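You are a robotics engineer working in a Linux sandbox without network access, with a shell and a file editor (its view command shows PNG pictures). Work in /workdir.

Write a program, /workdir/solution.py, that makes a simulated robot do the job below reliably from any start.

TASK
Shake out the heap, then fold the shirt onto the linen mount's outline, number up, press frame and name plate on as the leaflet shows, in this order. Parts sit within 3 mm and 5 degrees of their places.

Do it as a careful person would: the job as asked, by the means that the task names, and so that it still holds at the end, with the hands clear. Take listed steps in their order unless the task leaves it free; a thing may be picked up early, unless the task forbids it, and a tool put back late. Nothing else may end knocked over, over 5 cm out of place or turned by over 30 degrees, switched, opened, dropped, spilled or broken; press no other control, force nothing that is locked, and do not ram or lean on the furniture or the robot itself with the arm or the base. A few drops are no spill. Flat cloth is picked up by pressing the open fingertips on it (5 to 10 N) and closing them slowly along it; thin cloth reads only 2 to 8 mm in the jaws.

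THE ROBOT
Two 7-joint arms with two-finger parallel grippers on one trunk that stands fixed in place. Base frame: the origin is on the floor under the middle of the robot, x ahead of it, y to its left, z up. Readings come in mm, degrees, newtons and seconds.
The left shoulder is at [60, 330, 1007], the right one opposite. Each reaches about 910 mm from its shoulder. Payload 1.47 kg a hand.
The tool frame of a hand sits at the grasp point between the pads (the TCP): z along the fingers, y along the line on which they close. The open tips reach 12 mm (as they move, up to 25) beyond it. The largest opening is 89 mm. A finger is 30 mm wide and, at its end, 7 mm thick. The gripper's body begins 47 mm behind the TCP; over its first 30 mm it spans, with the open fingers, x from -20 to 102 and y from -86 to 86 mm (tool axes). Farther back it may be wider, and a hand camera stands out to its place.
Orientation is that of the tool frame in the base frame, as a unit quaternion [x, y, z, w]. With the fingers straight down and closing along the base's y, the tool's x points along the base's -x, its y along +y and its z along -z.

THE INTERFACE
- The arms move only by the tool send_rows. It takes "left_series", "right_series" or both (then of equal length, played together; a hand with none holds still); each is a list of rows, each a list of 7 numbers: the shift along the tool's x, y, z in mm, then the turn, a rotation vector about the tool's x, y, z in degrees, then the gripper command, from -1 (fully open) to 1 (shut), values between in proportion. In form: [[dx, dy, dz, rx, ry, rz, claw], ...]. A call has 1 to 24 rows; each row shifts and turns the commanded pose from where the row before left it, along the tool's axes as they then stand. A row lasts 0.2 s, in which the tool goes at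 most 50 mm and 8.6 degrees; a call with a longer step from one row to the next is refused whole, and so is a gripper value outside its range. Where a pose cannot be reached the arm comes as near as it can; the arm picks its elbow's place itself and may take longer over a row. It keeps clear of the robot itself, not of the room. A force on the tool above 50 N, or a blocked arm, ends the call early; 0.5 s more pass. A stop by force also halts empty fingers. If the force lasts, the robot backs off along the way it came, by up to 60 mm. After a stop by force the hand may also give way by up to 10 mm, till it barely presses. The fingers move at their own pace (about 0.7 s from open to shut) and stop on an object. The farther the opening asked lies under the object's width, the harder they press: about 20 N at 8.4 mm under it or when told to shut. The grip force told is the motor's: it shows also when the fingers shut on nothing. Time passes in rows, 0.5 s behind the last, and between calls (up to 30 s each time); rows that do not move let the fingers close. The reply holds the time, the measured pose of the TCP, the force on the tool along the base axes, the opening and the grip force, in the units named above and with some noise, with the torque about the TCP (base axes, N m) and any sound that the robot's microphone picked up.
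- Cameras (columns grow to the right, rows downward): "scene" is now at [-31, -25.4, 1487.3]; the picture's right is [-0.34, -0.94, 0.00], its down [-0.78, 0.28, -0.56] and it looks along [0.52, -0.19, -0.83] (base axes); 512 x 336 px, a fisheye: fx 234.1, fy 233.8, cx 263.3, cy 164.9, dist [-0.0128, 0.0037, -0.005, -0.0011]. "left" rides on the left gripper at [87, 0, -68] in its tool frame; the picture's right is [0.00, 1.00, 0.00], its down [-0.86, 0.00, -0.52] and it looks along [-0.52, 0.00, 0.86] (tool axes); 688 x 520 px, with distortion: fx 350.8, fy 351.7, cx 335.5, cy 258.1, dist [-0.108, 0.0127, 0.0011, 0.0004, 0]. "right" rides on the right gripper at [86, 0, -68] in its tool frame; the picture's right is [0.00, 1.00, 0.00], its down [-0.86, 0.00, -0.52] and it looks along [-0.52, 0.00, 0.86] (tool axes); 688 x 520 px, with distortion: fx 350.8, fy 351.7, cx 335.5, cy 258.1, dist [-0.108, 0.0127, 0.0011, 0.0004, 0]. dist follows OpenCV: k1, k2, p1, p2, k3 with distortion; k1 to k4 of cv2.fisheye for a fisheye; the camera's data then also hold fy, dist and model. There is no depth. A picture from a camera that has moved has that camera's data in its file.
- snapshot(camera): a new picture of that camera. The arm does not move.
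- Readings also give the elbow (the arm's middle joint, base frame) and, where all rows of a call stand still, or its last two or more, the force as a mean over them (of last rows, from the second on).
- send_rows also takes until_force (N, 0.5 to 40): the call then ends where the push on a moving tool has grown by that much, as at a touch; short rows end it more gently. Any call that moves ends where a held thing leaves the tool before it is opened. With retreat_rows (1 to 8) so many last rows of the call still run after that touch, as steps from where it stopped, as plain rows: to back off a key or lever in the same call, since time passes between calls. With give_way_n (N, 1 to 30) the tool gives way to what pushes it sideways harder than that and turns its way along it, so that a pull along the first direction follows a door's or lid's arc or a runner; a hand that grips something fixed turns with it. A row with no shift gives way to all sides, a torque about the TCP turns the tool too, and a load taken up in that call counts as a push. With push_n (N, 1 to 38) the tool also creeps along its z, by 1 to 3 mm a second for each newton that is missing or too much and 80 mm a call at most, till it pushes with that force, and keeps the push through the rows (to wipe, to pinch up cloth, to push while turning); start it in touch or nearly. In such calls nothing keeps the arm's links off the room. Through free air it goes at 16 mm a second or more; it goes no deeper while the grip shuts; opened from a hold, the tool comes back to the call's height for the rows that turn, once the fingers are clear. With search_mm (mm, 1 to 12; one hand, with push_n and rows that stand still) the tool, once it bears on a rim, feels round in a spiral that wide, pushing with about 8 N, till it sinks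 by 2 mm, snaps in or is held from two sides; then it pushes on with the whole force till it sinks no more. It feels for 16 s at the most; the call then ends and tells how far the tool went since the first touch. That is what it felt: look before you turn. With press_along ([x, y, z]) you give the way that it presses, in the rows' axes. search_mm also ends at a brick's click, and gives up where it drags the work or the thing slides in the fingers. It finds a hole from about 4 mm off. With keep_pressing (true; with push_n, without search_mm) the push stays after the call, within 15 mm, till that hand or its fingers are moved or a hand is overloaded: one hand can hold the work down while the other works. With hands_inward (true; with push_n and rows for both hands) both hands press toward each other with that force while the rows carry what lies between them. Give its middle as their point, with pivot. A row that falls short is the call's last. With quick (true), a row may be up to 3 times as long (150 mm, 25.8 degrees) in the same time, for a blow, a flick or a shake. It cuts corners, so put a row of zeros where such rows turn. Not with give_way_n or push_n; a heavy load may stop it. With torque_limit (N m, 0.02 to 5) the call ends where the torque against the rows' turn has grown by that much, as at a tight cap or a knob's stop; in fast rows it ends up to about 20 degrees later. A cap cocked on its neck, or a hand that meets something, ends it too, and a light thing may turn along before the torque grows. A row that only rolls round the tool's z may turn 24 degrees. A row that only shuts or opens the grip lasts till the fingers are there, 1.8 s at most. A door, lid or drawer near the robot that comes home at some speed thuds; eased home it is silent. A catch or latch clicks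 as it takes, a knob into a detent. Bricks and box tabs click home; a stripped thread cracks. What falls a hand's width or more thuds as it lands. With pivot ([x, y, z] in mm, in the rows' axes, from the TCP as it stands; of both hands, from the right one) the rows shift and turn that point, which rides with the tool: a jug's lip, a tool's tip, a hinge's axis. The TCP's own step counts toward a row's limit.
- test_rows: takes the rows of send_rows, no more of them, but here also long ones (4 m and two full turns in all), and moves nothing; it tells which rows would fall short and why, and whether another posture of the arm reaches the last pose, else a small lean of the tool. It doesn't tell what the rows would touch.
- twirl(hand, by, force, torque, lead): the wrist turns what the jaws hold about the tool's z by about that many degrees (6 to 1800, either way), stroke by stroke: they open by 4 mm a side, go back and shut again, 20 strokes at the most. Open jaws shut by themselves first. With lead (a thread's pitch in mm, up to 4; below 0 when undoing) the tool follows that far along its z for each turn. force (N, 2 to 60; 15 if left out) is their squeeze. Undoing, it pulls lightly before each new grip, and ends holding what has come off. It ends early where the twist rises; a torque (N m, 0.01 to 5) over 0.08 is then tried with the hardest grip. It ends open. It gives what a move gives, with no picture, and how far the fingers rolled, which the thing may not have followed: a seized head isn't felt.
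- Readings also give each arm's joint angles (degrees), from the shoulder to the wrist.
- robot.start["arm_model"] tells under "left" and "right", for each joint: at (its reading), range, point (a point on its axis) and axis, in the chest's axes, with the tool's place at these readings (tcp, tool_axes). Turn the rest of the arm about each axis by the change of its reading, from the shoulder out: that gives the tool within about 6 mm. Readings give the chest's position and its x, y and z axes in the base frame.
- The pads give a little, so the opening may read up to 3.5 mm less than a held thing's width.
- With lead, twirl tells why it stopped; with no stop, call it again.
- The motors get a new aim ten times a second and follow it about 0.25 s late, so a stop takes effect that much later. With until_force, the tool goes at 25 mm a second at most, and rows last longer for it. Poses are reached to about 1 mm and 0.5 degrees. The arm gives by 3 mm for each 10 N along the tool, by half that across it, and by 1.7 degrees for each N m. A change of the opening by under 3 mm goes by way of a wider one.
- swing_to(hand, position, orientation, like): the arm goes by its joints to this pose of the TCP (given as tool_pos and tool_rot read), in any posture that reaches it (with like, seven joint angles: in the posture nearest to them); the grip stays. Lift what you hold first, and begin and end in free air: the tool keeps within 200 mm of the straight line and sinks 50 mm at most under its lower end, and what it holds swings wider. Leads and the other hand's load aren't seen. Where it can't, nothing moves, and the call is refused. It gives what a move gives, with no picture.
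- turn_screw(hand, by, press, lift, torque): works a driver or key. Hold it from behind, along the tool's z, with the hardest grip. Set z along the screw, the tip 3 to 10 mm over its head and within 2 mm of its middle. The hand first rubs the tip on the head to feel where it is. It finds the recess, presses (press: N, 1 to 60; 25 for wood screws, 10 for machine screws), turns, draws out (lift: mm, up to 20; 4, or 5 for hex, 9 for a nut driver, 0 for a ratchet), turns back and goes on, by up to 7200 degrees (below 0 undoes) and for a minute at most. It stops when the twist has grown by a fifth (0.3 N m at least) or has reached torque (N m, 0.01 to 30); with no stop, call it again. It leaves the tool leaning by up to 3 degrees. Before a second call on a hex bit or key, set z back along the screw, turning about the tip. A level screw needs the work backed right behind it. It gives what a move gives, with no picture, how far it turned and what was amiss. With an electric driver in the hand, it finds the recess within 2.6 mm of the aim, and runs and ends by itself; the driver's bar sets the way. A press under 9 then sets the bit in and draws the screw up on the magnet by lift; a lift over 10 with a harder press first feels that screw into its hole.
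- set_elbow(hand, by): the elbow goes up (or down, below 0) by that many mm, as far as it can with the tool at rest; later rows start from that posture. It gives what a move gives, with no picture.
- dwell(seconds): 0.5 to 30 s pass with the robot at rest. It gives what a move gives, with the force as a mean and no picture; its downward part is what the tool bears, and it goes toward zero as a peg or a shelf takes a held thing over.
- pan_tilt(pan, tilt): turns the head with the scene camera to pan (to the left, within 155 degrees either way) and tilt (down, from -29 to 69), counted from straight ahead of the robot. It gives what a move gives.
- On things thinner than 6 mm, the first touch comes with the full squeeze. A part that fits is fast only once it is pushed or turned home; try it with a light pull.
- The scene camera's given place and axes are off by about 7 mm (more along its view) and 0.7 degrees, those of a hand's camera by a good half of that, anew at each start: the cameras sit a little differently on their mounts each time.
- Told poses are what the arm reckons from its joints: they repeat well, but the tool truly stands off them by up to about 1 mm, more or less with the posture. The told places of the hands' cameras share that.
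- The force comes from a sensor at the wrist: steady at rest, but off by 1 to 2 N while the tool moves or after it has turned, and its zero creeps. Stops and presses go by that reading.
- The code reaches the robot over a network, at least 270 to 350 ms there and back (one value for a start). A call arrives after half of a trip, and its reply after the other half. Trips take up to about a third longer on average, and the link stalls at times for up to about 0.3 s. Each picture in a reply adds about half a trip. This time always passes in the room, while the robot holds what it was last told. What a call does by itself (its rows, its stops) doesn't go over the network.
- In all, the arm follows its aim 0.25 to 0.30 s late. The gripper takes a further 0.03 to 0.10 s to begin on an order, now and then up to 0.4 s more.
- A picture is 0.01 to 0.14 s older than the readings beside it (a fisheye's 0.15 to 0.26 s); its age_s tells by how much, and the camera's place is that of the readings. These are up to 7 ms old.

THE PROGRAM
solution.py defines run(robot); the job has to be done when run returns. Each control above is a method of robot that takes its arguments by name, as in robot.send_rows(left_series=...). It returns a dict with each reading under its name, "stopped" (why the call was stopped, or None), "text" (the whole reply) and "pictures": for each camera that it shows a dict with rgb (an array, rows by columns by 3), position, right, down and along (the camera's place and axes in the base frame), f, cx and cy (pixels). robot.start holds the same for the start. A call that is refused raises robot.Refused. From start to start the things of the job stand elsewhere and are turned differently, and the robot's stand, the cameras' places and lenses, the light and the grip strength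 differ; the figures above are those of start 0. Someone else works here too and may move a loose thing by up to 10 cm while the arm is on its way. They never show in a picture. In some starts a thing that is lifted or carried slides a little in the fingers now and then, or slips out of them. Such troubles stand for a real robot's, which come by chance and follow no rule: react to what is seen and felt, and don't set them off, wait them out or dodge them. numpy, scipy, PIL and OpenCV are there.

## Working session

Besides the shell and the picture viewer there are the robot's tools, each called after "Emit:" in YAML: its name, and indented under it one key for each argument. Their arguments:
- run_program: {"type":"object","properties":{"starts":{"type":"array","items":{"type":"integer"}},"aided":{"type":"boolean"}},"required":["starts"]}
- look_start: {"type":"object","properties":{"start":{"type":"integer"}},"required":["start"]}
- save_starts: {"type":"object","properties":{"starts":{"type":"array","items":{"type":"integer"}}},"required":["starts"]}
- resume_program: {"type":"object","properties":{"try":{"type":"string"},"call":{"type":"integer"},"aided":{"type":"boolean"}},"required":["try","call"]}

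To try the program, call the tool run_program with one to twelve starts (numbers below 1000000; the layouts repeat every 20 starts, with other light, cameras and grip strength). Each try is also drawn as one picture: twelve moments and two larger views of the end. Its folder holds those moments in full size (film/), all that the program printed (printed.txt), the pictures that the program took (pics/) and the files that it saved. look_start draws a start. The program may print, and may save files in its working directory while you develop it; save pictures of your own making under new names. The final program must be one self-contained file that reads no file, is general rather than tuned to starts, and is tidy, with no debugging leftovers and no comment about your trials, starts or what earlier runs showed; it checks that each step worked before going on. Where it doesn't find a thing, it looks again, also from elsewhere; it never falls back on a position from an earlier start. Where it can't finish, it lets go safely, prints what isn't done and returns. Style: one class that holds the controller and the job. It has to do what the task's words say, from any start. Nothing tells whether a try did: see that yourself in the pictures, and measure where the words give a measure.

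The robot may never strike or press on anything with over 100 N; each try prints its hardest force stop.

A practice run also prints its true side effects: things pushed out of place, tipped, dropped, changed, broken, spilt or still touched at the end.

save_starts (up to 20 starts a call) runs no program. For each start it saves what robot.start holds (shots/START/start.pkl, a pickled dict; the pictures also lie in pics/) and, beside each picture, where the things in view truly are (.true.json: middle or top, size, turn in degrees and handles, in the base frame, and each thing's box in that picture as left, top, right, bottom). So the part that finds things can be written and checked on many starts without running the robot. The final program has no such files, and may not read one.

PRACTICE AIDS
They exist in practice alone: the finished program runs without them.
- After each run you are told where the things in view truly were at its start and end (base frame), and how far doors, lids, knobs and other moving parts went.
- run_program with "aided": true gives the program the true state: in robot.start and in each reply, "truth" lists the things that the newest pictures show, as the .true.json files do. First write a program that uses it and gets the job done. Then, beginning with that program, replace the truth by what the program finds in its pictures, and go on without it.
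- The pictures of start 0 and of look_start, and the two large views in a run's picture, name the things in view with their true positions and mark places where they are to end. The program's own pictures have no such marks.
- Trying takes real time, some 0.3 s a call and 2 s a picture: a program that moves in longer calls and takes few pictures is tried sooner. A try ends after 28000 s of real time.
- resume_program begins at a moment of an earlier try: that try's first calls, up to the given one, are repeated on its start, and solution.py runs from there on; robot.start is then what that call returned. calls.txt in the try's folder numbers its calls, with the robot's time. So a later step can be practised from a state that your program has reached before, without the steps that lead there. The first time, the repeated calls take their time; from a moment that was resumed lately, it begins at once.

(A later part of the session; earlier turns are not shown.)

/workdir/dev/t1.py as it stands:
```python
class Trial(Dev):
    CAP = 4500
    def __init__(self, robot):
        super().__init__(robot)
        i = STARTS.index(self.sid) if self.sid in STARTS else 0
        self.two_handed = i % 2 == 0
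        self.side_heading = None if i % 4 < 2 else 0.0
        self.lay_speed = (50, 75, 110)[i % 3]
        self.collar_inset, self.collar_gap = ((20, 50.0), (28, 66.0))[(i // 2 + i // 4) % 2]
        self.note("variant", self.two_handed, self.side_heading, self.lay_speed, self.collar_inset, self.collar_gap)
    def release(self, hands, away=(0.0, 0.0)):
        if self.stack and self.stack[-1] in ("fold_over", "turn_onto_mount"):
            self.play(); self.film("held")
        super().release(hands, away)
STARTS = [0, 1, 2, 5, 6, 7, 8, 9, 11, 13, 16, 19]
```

View /tmp/a.png

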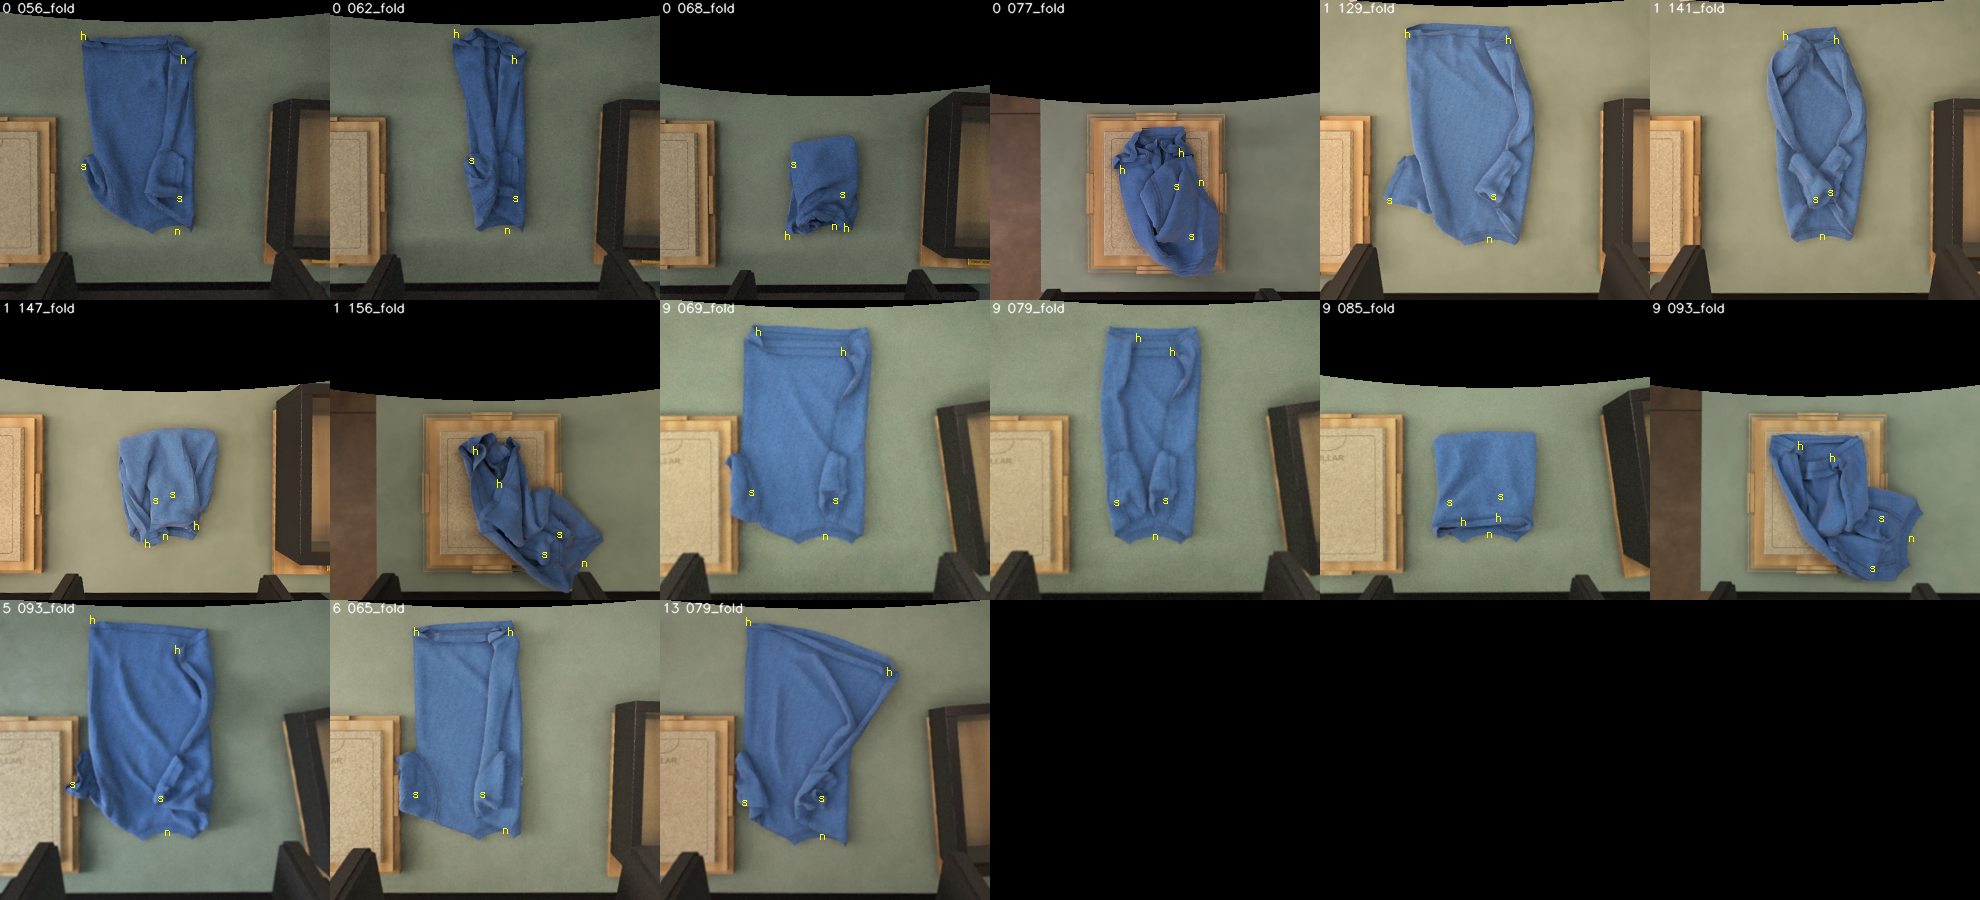

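```bash
cd /workdir; ls; ls src dev runs | head -150; wc -l src/*.py dev/hooks.py dev/t1.py
```

```text
__pycache__
dev
pics
runs
shots
solution.py
src
start0
dev:
base.py
build.sh
cam.py
e1.py
e2.py
e3.py
e4.py
e5.py
e6.py
e7.py
grid.py
hooks.py
kin.py
mock.py
sheet.py
sub.py
t1.py
tv.py

runs:
002_start0
003_start0
003_start2
004_start0
004_start1
004_start10
004_start2
004_start4
004_start9
005_start0
005_start1
005_start13
005_start16
005_start2
005_start5
005_start6
005_start9
006_start1
006_start16
006_start7
007_start11
007_start16
007_start36
007_start5
007_start7
007_start9
008_start11
008_start16
008_start36
008_start5
008_start7
008_start9
009_start16
010_start9
011_start16
012_start0
012_start1
012_start11
012_start13
012_start16
012_start19
012_start2
012_start5
012_start6
012_start7
012_start8
012_start9

src:
a_geometry.py
b_cloth.py
c_control.py
d_shirt.py
  233 src/a_geometry.py
   96 src/b_cloth.py
  168 src/c_control.py
  314 src/d_shirt.py
   75 dev/hooks.py
   15 dev/t1.py
  901 total
```

```bash
cd /workdir; cat src/a_geometry.py src/b_cloth.py
```

```text
"""Shakes out a shirt, folds it onto a linen mount, then presses on the frame and its name plate.

Lengths are in mm and angles in degrees, in the robot's base frame.
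"""
import re
from collections import namedtuple

import cv2
import numpy as np
from scipy import ndimage
from scipy.optimize import least_squares
from scipy.spatial.transform import Rotation

HANDS = ("left", "right")
SIDE = {"left": 1, "right": -1}
OTHER = {"left": "right", "right": "left"}
X, Y, Z = np.eye(3)

# The robot
SHOULDER = {h: np.array([60.0, 330.0 * SIDE[h], 1007.0]) for h in HANDS}
WRIST = 250.0                   # from the TCP back to the wrist
EASY_REACH = (275.0, 700.0)     # shoulder to wrist, neither cramped nor stretched
TIP = 24.5                      # the fingertips beyond the TCP, up to half open
FINGER = 30.0                   # its width
CAMERA = np.array([87.0, 0.0, -68.0])
BODY = np.array([[x, y * s, -47.0] for x, y in ((102, 25), (20, 70), (-20, 70)) for s in (1, -1)])

# The things: sizes as (along x, along y), heights above the table
TABLE = 740.0
DESK = ((170.0, -900.0), (766.0, 640.0))    # the part of the table in front of the leaflet
OUTLINE = (226.0, 186.0)
LINEN = (256.0, 216.0)
PAD = (312.0, 272.0)
FRAME = (292.0, 252.0)
RAIL = 18.0
PAD_TOP = 18.0
LINEN_TOP = 27.0
FRAME_HEIGHT = 72.0
BOARD_TOP = 11.0
SEAT = 20.0
PLATE = (16.0, 66.0)
PLATE_TOP = 23.0
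HEM = 305.0
LENGTH = 405.0
FOLDED = (220.0, 180.0)

Pose = namedtuple("Pose", "place heading lean gap")
Cloth = namedtuple("Cloth", "edge points print")


class Mishap(Exception):
    """A step went wrong and has to be begun again."""


def turn(degrees):
    """The rotation about the vertical."""
    return Rotation.from_euler("z", degrees, degrees=True).as_matrix()


def fingers_down(heading, lean=0.0):
    """Tool axes with the camera's side toward heading; a positive lean moves the wrist to that side."""
    return Rotation.from_euler("ZY", np.stack([heading, lean], -1), degrees=True).as_matrix() * [1, -1, -1]


def at(xy, z):
    """Points of the table's plane, raised to z."""
    xy = np.asarray(xy, float)[..., :2]
    return np.concatenate([xy, np.broadcast_to(z, xy.shape[:-1])[..., None]], -1)


def unit(v):
    return np.asarray(v, float) / max(np.linalg.norm(v), 1e-9)


def heading_of(v):
    return np.degrees(np.arctan2(v[..., 1], v[..., 0]))


def toward(heading):
    return np.array([np.cos(np.radians(heading)), np.sin(np.radians(heading))])


def wrapped(degrees, period=360.0):
    return (degrees + period / 2) % period - period / 2


def placed(pose, points):
    """Points of a thing's own plane on the table, for its pose (x, y, yaw)."""
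    return np.asarray(points, float) @ turn(pose[2])[:2, :2].T + pose[:2]


def local(pose, points):
    """The inverse of placed."""
    return (np.asarray(points, float) - pose[:2]) @ turn(pose[2])[:2, :2]


def beyond(pose, size, points):
    """How far points lie outside a rectangle; below 0 within it."""
    return (np.abs(local(pose, points)) - np.array(size) / 2).max(-1)


def corrected(view, offset):
    """A picture whose camera is shifted and turned, in its own axes, by offset."""
    axes = view["told_axes"]
    return dict(view, place=view["told_place"] + offset[:3] @ axes,
                axes=Rotation.from_rotvec(offset[3:], degrees=True).as_matrix() @ axes)


def project(view, points):
    """The pixels of points in space."""
    c = (np.asarray(points, float) - view["place"]) @ view["axes"].T
    x, y = np.moveaxis(c[..., :2] / np.maximum(c[..., 2:], 1.0), -1, 0)
    r2, d = x * x + y * y, view["dist"]
    if view["model"] == "fisheye":
        r = np.sqrt(r2) + 1e-9
        t = np.arctan(r)
        k = t * np.polyval([d[3], d[2], d[1], d[0], 1], t * t) / r
        u, v = x * k, y * k
    else:
        k = np.where(r2 < 4, np.polyval([d[4], d[1], d[0], 1], r2), 10.0)
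        u = x * k + 2 * d[2] * x * y + d[3] * (r2 + 2 * x * x)
        v = y * k + 2 * d[3] * x * y + d[2] * (r2 + 2 * y * y)
    return np.stack([u * view["f"] + view["cx"], v * view["fy"] + view["cy"]], -1)


def sample(view, points):
    """The colours that a picture shows at points in space; NaN where it does not see them."""
    pixels = np.clip(project(view, points), -1e4, 1e4).astype(np.float32)
    return cv2.remap(view["rgb"], pixels.reshape(len(points), -1, 2), None, cv2.INTER_LINEAR,
                     borderValue=(np.nan,) * 3).reshape(points.shape)


def grid(low, high, step):
    """Points of the table as an array [along x, along y, 2]."""
    return np.stack(np.meshgrid(*(np.arange(a, b, step) for a, b in zip(low, high)), indexing="ij"), -1)


def darkness(rgb):
    return -np.log(rgb[..., 1] + 8)


def warmth(rgb):
    return np.log((rgb[..., 0] + 8) / (rgb[..., 1] + 8))


def blueness(rgb):
    return np.log((rgb[..., 2] + 8) / (rgb[..., 1] + 8))


def find_band(view, z, feature, size, width, low, high, step=4.0, yaws=range(-30, 31, 3)):
    """Pose and contrast of the rectangle whose border shows most of feature against its surroundings."""
    points = grid(low, high, step)
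    image = feature(sample(view, at(points, z)))
    image = np.nan_to_num(np.clip(image - np.nanmedian(image), -0.7, 0.7)).astype(np.float32)
    reach = np.ceil((np.hypot(*size) / 2 + 2 * width) / step) * step
    offsets = grid((-reach, -reach), (reach + 1, reach + 1), step)
    best = (None, -np.inf)
    for yaw in yaws:
        q = local(np.array([0, 0, yaw]), offsets)
        past = np.abs(q) - np.array(size) / 2
        depth, across = past.max(-1), past.argmax(-1)
        sides = []
        for axis in (0, 1):
            for sign in (-1, 1):
                side = (across == axis) & (q[..., axis] * sign > 0)
                inner, outer = side & (depth <= 0) & (depth > -width), side & (depth > 0) & (depth < width)
                kernel = inner / inner.sum() - outer / outer.sum()
                sides.append(cv2.filter2D(image, -1, kernel.astype(np.float32), borderType=cv2.BORDER_CONSTANT))
        score = (np.mean(sides, 0) + np.min(sides, 0)) / 2
        where = np.unravel_index(score.argmax(), score.shape)
        if score[where] > best[1]:
            best = (np.array([*points[where], yaw], float), float(score[where]))
    return best


def edge_marks(view, pose, z, size, response, reach, pieces=4):
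    """Finds a rectangle's sides near their expected places.

    response turns colour profiles, running outward across a side, into the likelihood of the edge.
    Each mark is a ray in the camera's axes, with the axis and sign of its side.
    """
    marks = []
    across = np.arange(-reach - 4, reach + 4.1, 0.25)
    for axis in (0, 1):
        span = size[1 - axis] * 0.8
        along = (np.arange(pieces * 24) + 0.5) / (pieces * 24) * span - span / 2
        for sign in (-1, 1):
            q = np.zeros((len(along), len(across), 2))
            q[..., axis], q[..., 1 - axis] = sign * (size[axis] / 2 + across), along[:, None]
            profiles = sample(view, at(placed(pose, q), z)).reshape(pieces, 24, -1, 3).mean(1)
            for profile, middle in zip(profiles, q.reshape(pieces, 24, -1, 2).mean(1)):
                if np.isfinite(profile).all():
                    k = 16 + response(profile)[16:-16].argmax()
                    ray = view["axes"] @ (at(placed(pose, middle[k]), z) - view["place"])
                    marks.append([*ray, axis, sign])
    return np.array(marks).reshape(-1, 5)


def dark_line(profile):
    return ndimage.gaussian_filter1d(-darkness(profile), 4, order=2)


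def dark_to_light(profile):
    return ndimage.gaussian_filter1d(profile[:, 1], 4, order=1)


def mark_errors(view, marks, pose, z, size):
    """How far each mark lies outside its side of the rectangle."""
    rays = marks[:, :3] @ view["axes"]
    hits = view["place"][:2] + rays[:, :2] * ((z - view["place"][2]) / rays[:, 2:])
    axis = marks[:, 3].astype(int)
    return local(pose, hits)[np.arange(len(marks)), axis] * marks[:, 4] - np.array(size)[axis] / 2


def fit_rectangle(views, pose, z, size, response, offset, free_camera=False):
    """Refines a rectangle's pose, and if asked the camera's offset too; also tells the share of marks that agree."""
    values = np.array([*pose, 0.0, *offset], float)
    free = 10 if free_camera else 4
    prior = np.array([1e4, 1e4, 1e4, 0.5, 4, 4, 4, 0.4, 0.4, 0.4])[:free]

    def errors(changed, found):
        v = np.concatenate([changed, values[free:]])
        return np.concatenate([mark_errors(corrected(view, v[4:]), marks, v[:3], z, size) - v[3]
                               for view, marks in zip(views, found)])

    for reach in (12, 6, 3):
        found = [edge_marks(corrected(view, values[4:]), values[:3], z, size, response, reach) for view in views]
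        if sum(map(len, found)) < 8:
            return values[:3], offset, 0.0
        values[:free] = least_squares(lambda v: np.concatenate([errors(v, found), 0.3 * v / prior]),
                                      values[:free], loss="cauchy", f_scale=reach / 6).x
    agree = np.abs(errors(values[:free], found)) < 1.2
    return values[:3], values[4:], agree.sum() / (16 * len(views))


def disc(radius):
    return cv2.getStructuringElement(cv2.MORPH_ELLIPSE, (2 * radius + 1, 2 * radius + 1))


def cloth_masks(colours, cell):
    """The largest blue patch with its print filled in, and that print; cell is a pixel's size."""
    colours = cv2.GaussianBlur(colours, (0, 0), 0.8)
    blue = cv2.morphologyEx((blueness(colours) > 0.12).astype(np.uint8), cv2.MORPH_OPEN, disc(1))
    labels, count = ndimage.label(cv2.morphologyEx(blue, cv2.MORPH_CLOSE, disc(round(9 / cell))))
    if count == 0:
        return labels > 0, labels > 0
    cloth = ndimage.binary_fill_holes(labels == 1 + np.bincount(labels.ravel())[1:].argmax())
    inner = cv2.erode(cloth.astype(np.uint8), disc(round(6 / cell))) > 0
    red = colours[..., 0]
    return cloth, inner & (red > 1.9 * np.nanmedian(red[cloth])) & (blueness(colours) < 0.15)


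def border(mask, points):
    """The edge of a patch as points 2 mm apart, running anticlockwise."""
    cells = max(cv2.findContours(mask.astype(np.uint8), cv2.RETR_EXTERNAL, cv2.CHAIN_APPROX_NONE)[0], key=len)[:, 0]
    line = ndimage.gaussian_filter1d(points[cells[:, 1], cells[:, 0]], 1.0, axis=0, mode="wrap")
    if cv2.contourArea(line.astype(np.float32), oriented=True) < 0:
        line = line[::-1]
    line = np.vstack([line, line[:1]])
    run = np.concatenate([[0], np.cumsum(np.linalg.norm(np.diff(line, axis=0), axis=1))])
    return np.stack([np.interp(np.arange(0, run[-1], 2.0), run, c) for c in line.T], -1)


def bends(edge, arm):
    """How far the edge turns at each point, between chords of that length, and the way into the cloth there."""
    before, after = (np.roll(edge, k * round(arm / 2), 0) - edge for k in (1, -1))
    bend = wrapped(heading_of(after) - heading_of(-before))
    return bend, toward(heading_of(-before) + bend / 2 + 90).T


def corners(edge, arm=36, least=45):
    """Indices of the edge's outward corners."""
    bend = bends(edge, arm)[0]
    return np.flatnonzero((bend > least) & (bend == ndimage.maximum_filter1d(bend, 25, mode="wrap")))


def spot_at(edge, index, depth=16):
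    """A place to pinch, just inside the edge."""
    return edge[index] + depth * bends(edge, 30)[1][index]


def tip(edge, distance):
    """Index of the point that is both far out, by the given distances, and sharp."""
    return int((distance + 0.3 * np.minimum(bends(edge, 30)[0], 110)).argmax())


def straightness(edge, start, count):
    """How far a stretch of the edge strays from its chord, and the chord."""
    piece = edge[(start + np.arange(count + 1)) % len(edge)]
    chord = piece[-1] - piece[0]
    return np.abs((piece - piece[0]) @ unit([-chord[1], chord[0]])).max(), chord


def find_hem(edge):
    """Indices of the hem's two corners, the cloth lying left of the way from the first to the second, or None."""
    best, found = np.inf, None
    for first in corners(edge):
        for second in corners(edge):
            stray, chord = straightness(edge, first, (second - first) % len(edge))
            short = HEM - np.linalg.norm(chord)
            if stray > 18 or not -25 < short < 45:
                continue
            sides = [straightness(edge, first - 70, 70), straightness(edge, second, 70)]
            bend = [wrapped(k * (heading_of(side) - heading_of(chord))) for k, (_, side) in zip((-1, 1), sides)]
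            faults = sorted(2 * side_stray + abs(b - 90) for (side_stray, _), b in zip(sides, bend))
            fault = stray + abs(short) / 2 + faults[0] + faults[1] / 4
            if faults[0] < 35 and 60 < min(bend) and max(bend) < 150 and fault < best:
                best, found = fault, (first, second)
    return found


def fit_body(edge, pose, width, length):
    """Refines the pose of a straight-sided end of the cloth; its x runs from the end's middle along the cloth.

    Also tells the width, and how far the end and the sides stray from straight lines.
    """
    def errors(values, end, sides):
        q = local(values[:3], edge)
        return np.concatenate([0.5 * q[end, 0], np.abs(q[sides, 1]) - values[3] / 2])

    values = np.array([*pose, width])
    for slack in (40, 25):
        q = local(values[:3], edge)
        end = (np.abs(q[:, 0]) < slack) & (np.abs(q[:, 1]) < values[3] / 2 - 25)
        sides = (q[:, 0] > 30) & (q[:, 0] < length) & (np.abs(q[:, 1]) > values[3] / 4)
        if end.sum() < 20 or sides.sum() < 40:
            return values[:3], 0.0, np.inf
        values = least_squares(errors, values, args=(end, sides), loss="soft_l1", f_scale=3).x
    return values[:3], values[3], np.percentile(np.abs(errors(values, end, sides)), 90)
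```

```bash
cd /workdir; cat src/c_control.py
```

```text
class ShirtFramer:
    """Drives the two arms through the whole job."""

    def __init__(self, robot):
        self.robot = robot
        self.reading = robot.start
        self.aim, self.sent = {}, {}
        self.queue, self.busy = [], set()
        self.offset = {camera: np.zeros(6) for camera in (*HANDS, "scene")}
        self.grip_turn = {}
        self.table = TABLE
        self.mount = self.frame = self.lane = None

    # ---- Moving

    def call(self, control, **arguments):
        self.reading = getattr(self.robot, control)(**arguments)

    def measured(self, hand):
        return np.array(self.reading[hand + "_tool_pos"]), Rotation.from_quat(self.reading[hand + "_tool_rot"]).as_matrix()

    def holds(self, hand):
        return self.aim[hand].gap == 0 and self.reading[hand + "_finger_gap"] > 1.2

    def plan(self, goals, speed=45.0, rows=1):
        """Queues a straight move of the hands in goals; speed is in mm a row."""
        for hand, goal in goals.items():
            now = self.aim[hand]
            swivel = np.hypot(goal.heading - now.heading, goal.lean - now.lean)
            rows = max(rows, np.linalg.norm(goal.place - now.place) / speed, swivel / max(8.0, speed / 6))
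        rows = int(np.ceil(rows - 1e-6))
        for k in range(1, rows + 1):
            self.queue.append(self.aim | {hand: Pose(*(a + (b - a) * k / rows for a, b in zip(self.aim[hand], goal)))
                                          for hand, goal in goals.items()})
        self.aim.update(goals)
        self.busy.update(goals)

    def row(self, hand, pose):
        place, axes = self.sent[hand]
        self.sent[hand] = pose.place, fingers_down(pose.heading, pose.lean)
        twist = Rotation.from_matrix(axes.T @ self.sent[hand][1]).as_rotvec(degrees=True)
        return [float(v) for v in (*(pose.place - place) @ axes, *twist, np.clip(1 - pose.gap / 44.5, -1, 1))]

    def play(self, **options):
        """Runs the queued moves, and tells whether a touch that was asked for ended them."""
        steps, hands = self.queue, self.busy
        self.queue, self.busy = [], set()
        for first in range(0, len(steps), 24):
            series = {hand + "_series": [self.row(hand, step[hand]) for step in steps[first:first + 24]] for hand in hands}
            rows = np.array(list(series.values()))
            shift, twist = np.linalg.norm(rows[..., :3], axis=-1), np.linalg.norm(rows[..., 3:6], axis=-1)
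            quick = {"quick": True} if shift.max() > 49.9 or twist.max() > 8.55 else {}
            self.call("send_rows", **series, **quick, **options)
            stopped = self.reading["stopped"]
            astray = max(np.linalg.norm(self.measured(hand)[0] - self.sent[hand][0]) for hand in hands)
            at_rest = shift[:, -1].max() < 13 and twist[:, -1].max() < 3
            if stopped or options or at_rest or "short by" in self.reading["text"]:
                self.sent.update({hand: self.measured(hand) for hand in hands})
            if stopped or options or astray > 25:
                for hand in hands:
                    self.take_up_pose(hand)
            if stopped and "as much as was asked" in stopped:
                return True
            if (stopped and "search_mm" not in options) or (astray > 25 and not options):
                raise Mishap(stopped or "a place was out of reach")
        return False

    def move(self, goals, speed=45.0, rows=1, **options):
        self.plan(goals, speed, rows)
        return self.play(**options)

    def take_up_pose(self, hand):
        """Goes on from where the hand really is."""
        place, axes = self.sent[hand] = self.measured(hand)
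        heading = wrapped(heading_of(axes[:, 1]) + 90)
        lean = np.degrees(np.arctan2(-axes[:2, 2] @ toward(heading), -axes[2, 2]))
        self.aim[hand] = Pose(place, heading, lean, self.aim[hand].gap)

    def shifted(self, hands, by=0.0, **changes):
        return {hand: self.aim[hand]._replace(place=self.aim[hand].place + by, **changes) for hand in hands}

    def ground(self, xy):
        """The height of what stands on the table at these points."""
        height = PAD_TOP * (beyond(self.mount, PAD, xy) < 0) + (LINEN_TOP - PAD_TOP) * (beyond(self.mount, LINEN, xy) < 0)
        return self.table + np.where(beyond(self.frame, FRAME, xy) < 0, BOARD_TOP + FRAME_HEIGHT, height)

    def reach(self, hand, tips, heading=None, lean=0.0, gap=None, most=35):
        """The pose with the fingertips at tips, as near the wished angles as the arm's reach and the frame allow."""
        heading = 90.0 * SIDE[hand] if heading is None else heading
        swivels, leans = grid((-75, -most), (76, most + 1), 2.5).reshape(-1, 2).T
        headings = heading + swivels
        axes = fingers_down(headings, leans)
        places = tips - TIP * axes[..., 2]
        arm = places - WRIST * axes[..., 2] - SHOULDER[hand]
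        span = np.linalg.norm(arm, axis=-1)
        twist = np.abs(headings - heading_of(arm))
        body = places[:, None] + np.einsum("nij,kj->nki", axes, BODY)
        clash = np.minimum(10 - beyond(self.frame, FRAME, body[..., :2]), self.table + BOARD_TOP + FRAME_HEIGHT + 10 - body[..., 2])
        cost = (np.abs(leans - lean) + np.abs(swivels) + np.abs(span - np.clip(span, *EASY_REACH))
                + 3 * np.maximum(twist - 145, 0) + 3 * np.maximum(clash.max(1), 0))
        best = cost.argmin()
        return Pose(places[best], headings[best], leans[best], self.aim[hand].gap if gap is None else gap)

    def tips(self, hand):
        pose = self.aim[hand]
        return pose.place + TIP * fingers_down(pose.heading, pose.lean)[:, 2]

    def resting(self, hands):
        """Poses beside the work, out of the cameras' way."""
        return {hand: Pose(np.array([400.0, 400.0 * SIDE[hand] + self.lane / 2, self.table + 380]), 90.0 * SIDE[hand], 0.0, 45.0)
                for hand in hands}

    def unfold_arms(self):
        for hand in HANDS:
            pose = self.aim[hand] = Pose(np.array([400.0, 330.0 * SIDE[hand], 1150.0]), 90.0 * SIDE[hand], 0.0, 89.0)
            self.sent[hand] = pose.place, fingers_down(pose.heading, pose.lean)
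            self.call("swing_to", hand=hand, position=pose.place.tolist(), like=[10, -20, 0, 110, 0, 90, 95],
                      orientation=Rotation.from_matrix(self.sent[hand][1]).as_quat().tolist())
        self.call("pan_tilt", pan=-8, tilt=52)

    # ---- Looking

    def look(self, camera):
        picture = self.robot.snapshot(camera=camera)["pictures"][camera]
        u, _, v = np.linalg.svd(np.array([picture[axis] for axis in ("right", "down", "along")]))
        view = dict(picture, rgb=np.asarray(picture["rgb"], np.float32), told_place=np.array(picture["position"]), told_axes=u @ v)
        return corrected(view, self.offset[camera])

    def look_down(self, hand, xy, height, heading=0.0, others=None):
        """A picture from a hand's camera straight above xy."""
        pose = Pose(at(xy, self.table + height) - fingers_down(heading, -18.0) @ CAMERA, heading, -18.0, 89.0)
        self.plan({hand: pose} | (others or {}), 100)
        self.move({hand: pose}, rows=2)
        return self.look(hand)

    def calibrate(self, hand, pose, z, size, response):
        """Finds how a hand's camera sits, from turned views of a rectangle, and that rectangle's pose."""
        rise = z - self.table
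        views = [self.look_down(hand, pose, rise + height, heading * SIDE[hand])
                 for heading, height in ((90, 430), (10, 320), (-70, 400))]
        pose, offset, agreement = fit_rectangle(views, pose, z, size, response, np.zeros(6), free_camera=True)
        if agreement < 0.5:
            raise Mishap("the mount or the frame is not clearly seen")
        self.offset[hand] = offset
        return pose

    def search(self, hand, places, z, feature, size, width, least):
        """Looks down at these places in turn till a rectangle shows."""
        for xy in places:
            view = self.look_down(hand, xy, 500, 0.0)
            pose, contrast = find_band(view, z, feature, size, width, np.subtract(xy, 290), np.add(xy, 290))
            if contrast > least:
                return pose
        raise Mishap("the mount or the frame is not found")

    def survey(self):
        """Finds the mount, the frame and the free lane between them, and calibrates the hands' cameras."""
        seen = find_band(self.look("scene"), self.table + PAD_TOP, warmth, PAD, 24, (100, -150), (800, 700))[0]
        mount = self.search("left", [seen[:2], (420, 150), (420, 350)], self.table + PAD_TOP, warmth, PAD, 24, 0.05)
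        self.mount = self.calibrate("left", mount, self.table + LINEN_TOP, OUTLINE, dark_line)
        rim = self.table + BOARD_TOP + FRAME_HEIGHT
        frame = self.search("right", [(420, mount[1] - away) for away in (680, 560, 780)], rim, darkness, FRAME, RAIL, 0.2)
        self.frame = self.calibrate("right", frame, rim, FRAME, dark_to_light)
        pad, wall = self.mount[1] - PAD[1] / 2, placed(self.frame, np.multiply(FRAME, [(0.5, 0.5), (-0.5, 0.5)]))[:, 1].max()
        self.lane = max((pad + wall) / 2, min(wall + 235, pad - 170))
        self.move(self.resting(HANDS), 100)
```

```bash
cd /workdir; cat src/d_shirt.py
```

```text
    # ---- Handling cloth

    def trace(self, view, low, high):
        """The shirt as a picture shows it between two corners on the table."""
        points = grid(np.maximum(low, DESK[0]), np.minimum(high, DESK[1]), 2.0)
        cloth, printed = cloth_masks(sample(view, at(points, self.ground(points) + 3)), 2.0)
        return Cloth(border(cloth, points), points[cloth], points[printed]) if cloth.sum() > 400 else None

    def see_shirt(self, xy, height=520):
        """Looks down at the shirt, expected at xy, from above its middle."""
        for attempt in range(4):
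            xy = np.clip(xy, (330, -550), (520, 450))
            hand = "left" if xy[1] > 0 else "right"
            view = self.look_down(hand, xy, height, others=self.resting([OTHER[hand]]))
            cloth = self.trace(view, xy - 450, xy + 450) or self.trace(self.look("scene"), *DESK)
            if cloth is None:
                xy = np.array([420, self.lane + 300 * (-1) ** attempt])
                continue
            middle = (cloth.edge.min(0) + cloth.edge.max(0)) / 2
            if cloth.edge[:, 0].max() > xy[0] + 0.44 * height:
                middle[0] = max(middle[0], xy[0] + 61)
            if attempt > 1 or np.all(np.abs(np.clip(middle, (330, -550), (520, 450)) - xy) < (60, 130)):
                return cloth
            xy = middle
        raise Mishap("the shirt is not found")

    def see_hanging(self, hands):
        """How far the shirt seems to hang below the hands, and the area of print that faces the robot."""
        top = np.mean([self.tips(hand) for hand in hands], 0)
        plane = grid((top[1] - 200, self.table + 20), (top[1] + 200, top[2]), 3.0)
        cloth, printed = cloth_masks(sample(self.look("scene"), np.insert(plane, 0, top[0], axis=-1)), 3.0)
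        if not cloth.any():
            raise Mishap("the shirt did not come up")
        return top[2] - plane[cloth][:, 1].min(), 9 * printed.sum()

    def pinch(self, spots, headings=None, gap=40.0, lean=0.0, force=6):
        """Presses the open fingertips on the cloth and closes them slowly."""
        poses = {}
        for hand, spot in spots.items():
            floor = self.ground(spot + grid((-20, -20), (21, 21), 20)).max()
            pose = self.reach(hand, at(spot, floor + 6), (headings or {}).get(hand), lean, gap)
            poses[hand] = pose._replace(place=pose.place + Z * FINGER / 2 * abs(np.sin(np.radians(pose.lean))))
        self.plan({hand: pose._replace(place=pose.place + 110 * Z) for hand, pose in poses.items()}, 90)
        self.plan({hand: pose._replace(place=pose.place + 12 * Z) for hand, pose in poses.items()})
        for _ in range(2):
            self.move(poses)
            self.plan(poses, rows=2)
            self.plan(self.shifted(poses, gap=0.0), rows=4)
            self.move(self.shifted(poses), push_n=force)
            poses = {hand: pose._replace(gap=gap + 25) for hand, pose in poses.items() if not self.holds(hand)}
            if not poses:
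                return
            self.plan(self.shifted(poses, 20 * Z))
            self.plan(self.shifted(poses, gap=gap + 25), rows=3)
        raise Mishap("the fingers closed on nothing")

    def pinch_pair(self, left, right, gap=40.0, lean=0.0):
        """Pinches two places, closing across the line between them."""
        spots, across = {"left": left, "right": right}, 90 + wrapped(heading_of(left - right) - 90)
        outward = {"left": across, "right": across - 180}
        headings = {hand: outward[hand] - 180 * SIDE[hand] * (outward[hand] * SIDE[hand] > 150) for hand in HANDS}
        self.pinch(spots, headings, gap, lean)
        self.grip_turn = {hand: self.aim[hand].heading - across for hand in HANDS}

    def in_line(self, middle, height, span, across=90.0, lean=0.0):
        """Poses for both hands that hold an edge; across is the heading from the right hand to the left."""
        return {hand: self.reach(hand, at(middle + SIDE[hand] * span / 2 * toward(across), self.table + height),
                                 across + self.grip_turn[hand], lean, most=55) for hand in HANDS}

    def span(self):
        return np.linalg.norm(self.tips("left") - self.tips("right"))

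    def shake(self, hands, rise):
        for by in (rise, -rise, rise, -rise):
            self.plan(self.shifted(hands, by * Z), 140)
        self.move(self.shifted(hands), rows=2)

    def release(self, hands, away=(0.0, 0.0)):
        """Opens the fingers, giving way so that they do not push the cloth, and lifts them off."""
        self.plan(self.shifted(hands, at(away, 0.0), gap=32.0), rows=2)
        self.plan(self.shifted(hands, at(away, 25.0)), 15)
        self.plan({hand: self.reach(hand, self.tips(hand) + 110 * Z, *self.aim[hand][1:3], most=55) for hand in hands}, 55)

    def let_go(self):
        """Puts down whatever cloth is held and takes the hands away."""
        self.queue, self.busy = [], set()
        for hand in HANDS:
            self.take_up_pose(hand)
        high = [hand for hand in HANDS if self.holds(hand) and self.tips(hand)[2] > self.table + 130]
        if len(high) == 1:
            self.plan({high[0]: self.reach(high[0], at((430, self.lane), self.table + 110))} | self.resting([OTHER[high[0]]]))
        elif high:
            self.plan({hand: self.reach(hand, at(self.tips(hand), self.table + 130)) for hand in HANDS})
        self.release(HANDS)
        self.move(self.resting(HANDS), 90)

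    # ---- Shaking out

    def pick_tip(self, edge, distance):
        """The spot to pinch at the edge's farthest corner that the fingers can get at."""
        hampered = (np.abs(beyond(self.frame, FRAME, edge)) < 15) | (edge[:, 0] > DESK[1][0] - 45) | (edge[:, 0] < DESK[0][0] + 50)
        return spot_at(edge, tip(edge, distance - 300 * hampered))

    def dangle(self, hand):
        """Shakes the shirt in one hand, then trails it on the table; the other hand pinches its lowest corner."""
        side, other = SIDE[hand], OTHER[hand]
        under = np.array([430.0, side * max(side * self.lane - 150, -130)])
        self.plan(self.shifted([hand], 180 * Z), 70)
        self.plan({hand: self.reach(hand, at(under, self.table + 600), lean=45, most=60)} | self.resting([other]), 80)
        self.shake([hand], -130)
        length = self.see_hanging([hand])[0] - 35
        end = under + (0, side * 300)
        self.plan({hand: self.reach(hand, at(under, self.table + length + 20), lean=35, most=60)}, 70)
        self.plan({hand: self.reach(hand, at(end, self.table + max(length - 230, 120)), lean=15)}, 55)
        self.plan({other: self.reach(other, at(under, self.table + 240), gap=89.0)}, 100)
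        self.move(self.shifted([other]))
        cloth = self.trace(self.look(other), under - 260, under + 260)
        if cloth is None:
            raise Mishap("the shirt's lowest corner is not seen")
        self.pinch({other: self.pick_tip(cloth.edge, -side * cloth.edge[:, 1])})
        return length

    def untangle(self, cloth):
        """Passes the shirt from hand to hand by its lowest corner, till both hold it at its full length."""
        spot = self.pick_tip(cloth.edge, np.linalg.norm(cloth.edge - cloth.points.mean(0), axis=1))
        hand = "left" if spot[1] > self.lane / 2 else "right"
        self.plan(self.resting([OTHER[hand]]), 100)
        self.pinch({hand: spot})
        for passes in range(5):
            if self.dangle(hand) > 425 - 15 * max(passes - 2, 0) or passes == 4:
                break
            self.plan(self.shifted([hand], gap=50.0), rows=2)
            self.plan(self.shifted([hand], (0, 60 * SIDE[hand], 50)) | self.shifted([OTHER[hand]], 60 * Z), 80)
            hand = OTHER[hand]
        self.grip_turn = {"left": 0.0, "right": -180.0}

    def stretch_and_lay(self):
        """Pulls the two held corners apart, shakes the shirt and draws it out on the table."""
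        span = self.span()
        self.plan({hand: self.shifted([hand], Z * max(self.table + 150 - self.aim[hand].place[2], 0))[hand] for hand in HANDS}, 60)
        self.plan(self.in_line((360, self.lane), 410, span, lean=20), 70)
        self.move(self.shifted(HANDS))
        self.move({hand: self.shifted([hand], SIDE[hand] * (540 - span) / 2 * Y)[hand] for hand in HANDS}, 10, until_force=3)
        span = self.span() - 8
        self.plan(self.in_line((360, self.lane), 410, span, lean=20))
        self.shake(HANDS, 120)
        self.plan(self.in_line((250, self.lane), 360, span, lean=20), 60)
        self.plan(self.in_line((615, self.lane), 110, span), 60)
        self.plan(self.in_line((640, self.lane), 20, span - 20))
        self.release(HANDS)

    def pinch_far_corners(self, cloth):
        """Pinches the corner that hung lowest and the held one farthest from it, if these lie far enough apart."""
        edge = cloth.edge
        ends = [self.pick_tip(edge, side * edge[:, 1] + edge[:, 0] / 2) for side in (1, -1)]
        depth = (edge - ends[0]) @ toward(heading_of(ends[0] - ends[1]) + 90)
        apart = np.max([np.linalg.norm(edge - end, axis=1) for end in ends], 0)
        low = self.pick_tip(edge, apart - 1000 * (depth < 0.7 * depth.max()))
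        far = max(ends, key=lambda end: np.linalg.norm(end - low))
        if depth.max() < 150 or np.linalg.norm(far - low) < 340:
            return False
        self.pinch_pair(*sorted([low, far], key=lambda spot: -spot[1]))
        return True

    def hem_spots(self, edge, hem):
        first, second = edge[list(hem)]
        along = unit(second - first)
        inward = toward(heading_of(along) + 90)
        return first + 18 * along + 14 * inward, second - 18 * along + 14 * inward

    def hang_by_hem(self, left, right):
        """Lifts the shirt by its hem and shakes it; tells whether the number faces the robot."""
        self.pinch_pair(left, right)
        span = np.linalg.norm(left - right)
        self.plan(self.shifted(HANDS, 150 * Z), 60)
        self.plan(self.in_line((360, self.lane), 530, span, lean=10), 70)
        self.shake(HANDS, -100)
        return self.see_hanging(HANDS)[1] > 500

    def swap_hands(self):
        """Lays the hem down lengthwise, and gives the places where each hand takes the other's corner."""
        span, rim = self.span(), self.mount[1] - PAD[1] / 2
        self.plan(self.in_line((430, rim), 470, span, 45.0), 70)
        self.plan(self.in_line((450, rim + 110), 380, span, 0.0), 70)
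        self.plan(self.in_line((450, rim - 170), 20, span, 0.0), 60)
        self.release(HANDS, (0, -8))
        edge = self.see_shirt(np.array([450, rim - 50])).edge
        hem = find_hem(edge)
        if hem is None:
            raise Mishap("the hem is not seen")
        return sorted(self.hem_spots(edge, hem), key=lambda spot: spot[0])

    def lay_face_down(self):
        """Draws the hanging shirt out on the table, the collar toward the robot."""
        span = self.span()
        self.plan(self.in_line((215, self.lane), 430, span, lean=10), 50)
        self.plan(self.shifted(HANDS), rows=2)
        self.plan(self.in_line((665, self.lane), 45, span), self.lay_speed)
        self.plan(self.in_line((680, self.lane), 15, span), 20)
        self.release(HANDS, (8, 0))

    def flat_pose(self, cloth):
        """The pose of the hem, if the shirt lies spread out face down in the lane."""
        far = np.percentile(cloth.points[:, 0], 98)
        guess = (far + 8, cloth.points[cloth.points[:, 0] > far - 150, 1].mean(), 180.0)
        pose, width, stray = fit_body(cloth.edge, guess, HEM, 200)
        q = local(pose, cloth.edge)
        spread = abs(width - HEM) < 25 and stray < 12 and q[np.abs(q[:, 1]) < 100, 0].max() > LENGTH - 30
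        return pose if spread and len(cloth.print) < 100 and abs(pose[2] - 180) < 15 else None

    def shake_out(self):
        """Brings the shirt from any state to lie flat; gives its outline and the pose of its hem."""
        where, done = np.array([440, self.lane]), []
        for _ in range(14):
            cloth = self.see_shirt(where)
            where, pose, hem = np.array([490, self.lane]), self.flat_pose(cloth), find_hem(cloth.edge)
            if pose is not None:
                return cloth, pose
            if hem is not None and done[-3:] != ["hem"] * 3:
                done.append("hem")
                if self.hang_by_hem(*sorted(self.hem_spots(cloth.edge, hem), key=lambda spot: -spot[1])):
                    self.hang_by_hem(*self.swap_hands())
                self.lay_face_down()
                continue
            if done and done[-1] != "hem" and done[-2:] != ["corners"] * 2 and self.pinch_far_corners(cloth):
                done.append("corners")
            else:
                done.append("untangle")
                self.untangle(cloth)
            self.stretch_and_lay()
        raise Mishap("the shirt does not come to lie flat")

    # ---- Folding

    def fold_over(self, targets, rest=12.0):
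        """Carries pinched edges over in an arc, sets them down and lets go."""
        starts = {hand: self.aim[hand] for hand in targets}
        ends = {hand: self.reach(hand, at(target, self.ground(target) + rest), starts[hand].heading, starts[hand].lean)
                for hand, target in targets.items()}
        way = np.mean([unit((ends[hand].place - starts[hand].place)[:2]) for hand in targets], 0)
        for part, height in ((0.12, 0.5), (0.4, 0.9), (0.65, 0.85), (0.9, 0.45), (1.0, 0.0)):
            goals = {}
            for hand, start in starts.items():
                pose = Pose(*(a + (b - a) * part for a, b in zip(start, ends[hand])))
                rise = height * (10 + 0.35 * np.linalg.norm(ends[hand].place - start.place))
                goals[hand] = pose._replace(place=pose.place + rise * Z)
            self.plan(goals, 35)
        self.release(targets, 5 * way)

    def fold_side(self, cloth, pose, side):
        """Folds a sleeve and its side in; side is 1 for the one on the robot's left."""
        hand = "left" if side > 0 else "right"
        q = local(pose, cloth.edge) * (1, -side)
        spots = [self.pick_tip(cloth.edge, q[:, 1] + 0.3 * q[:, 0] - 1000 * (q[:, 0] < 220)),
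                 placed(pose, (30, -side * (q[q[:, 0] < 60, 1].max() - 14)))]
        targets = [placed(pose, local(pose, spot) * (1, -1) - (0, side * (FOLDED[1] + 4))) for spot in spots]
        heading = self.side_heading
        if self.two_handed:
            self.pinch({OTHER[hand]: spots[0], hand: spots[1]}, None if heading is None else {hand: heading})
            self.fold_over({OTHER[hand]: targets[0], hand: targets[1]})
        else:
            self.plan(self.resting([OTHER[hand]]), 100)
            for spot, target in zip(spots, targets):
                self.pinch({hand: spot}, None if heading is None else {hand: heading})
                self.fold_over({hand: target})

    def fold_hem(self, cloth, pose):
        """Folds the hem up to the collar."""
        pose, width, _ = fit_body(cloth.edge, pose, FOLDED[1], 350)
        q = local(pose, cloth.edge)
        length = np.percentile(q[q[:, 0] > 300, 0], 80)
        spots = {hand: np.array([16.0, -SIDE[hand] * (width / 2 - 28)]) for hand in HANDS}
        self.pinch_pair(*(placed(pose, spots[hand]) for hand in HANDS), lean=12)
        self.fold_over({hand: placed(pose, (length - 24, spot[1])) for hand, spot in spots.items()}, 18)
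        return pose

    def turn_onto_mount(self, cloth, pose):
        """Lifts the folded shirt by its collar end and lays it on the mount, number up."""
        q = local(pose, cloth.edge)
        back = np.percentile(q[:, 0], 92)
        middle = (q[:, 1].min() + q[:, 1].max()) / 2
        pose, width, _ = fit_body(cloth.edge, (*placed(pose, (back, middle)), pose[2] - 180), FOLDED[1], 170)
        length = np.percentile(local(pose, cloth.edge)[:, 0], 92)
        inset, span = self.collar_inset, width - 56
        self.pinch_pair(*(placed(pose, (inset, SIDE[hand] * span / 2)) for hand in HANDS), gap=self.collar_gap, lean=12)
        across = 90 + self.mount[2]
        self.plan(self.in_line(placed(pose, (70, 0)), 130, span, lean=12), 35)
        self.plan(self.in_line(placed(pose, (150, 0)), length + 70, span, lean=12), 35)
        self.plan(self.in_line(placed(self.mount, (-length / 2 - 40, 0)), LINEN_TOP + length + 30, span, across, 12), 35)
        self.move(self.shifted(HANDS), rows=3)
        self.see_hanging(HANDS)
        self.plan(self.in_line(placed(self.mount, (length / 2 - inset - 40, 0)), LINEN_TOP + 70, span, across, 12), 30)
        self.plan(self.in_line(placed(self.mount, (length / 2 - inset, 0)), LINEN_TOP + 12, span, across, 12), 20)
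        self.release(HANDS, (5, 0))

    def fold(self, cloth, pose):
        for side in (-1, 1):
            self.fold_side(cloth, pose, side)
            cloth = self.see_shirt(placed(pose, (LENGTH / 2, 0)))
        pose = self.fold_hem(cloth, pose)
        self.turn_onto_mount(self.see_shirt(placed(pose, (0.75 * LENGTH, 0)), 400), pose)
        self.see_shirt(self.mount[:2], 400)

    def run(self):
        self.unfold_arms()
        self.survey()
        for _ in range(6):
            try:
                self.fold(*self.shake_out())
                break
            except Mishap as mishap:
                self.note(mishap)
                self.let_go()
```

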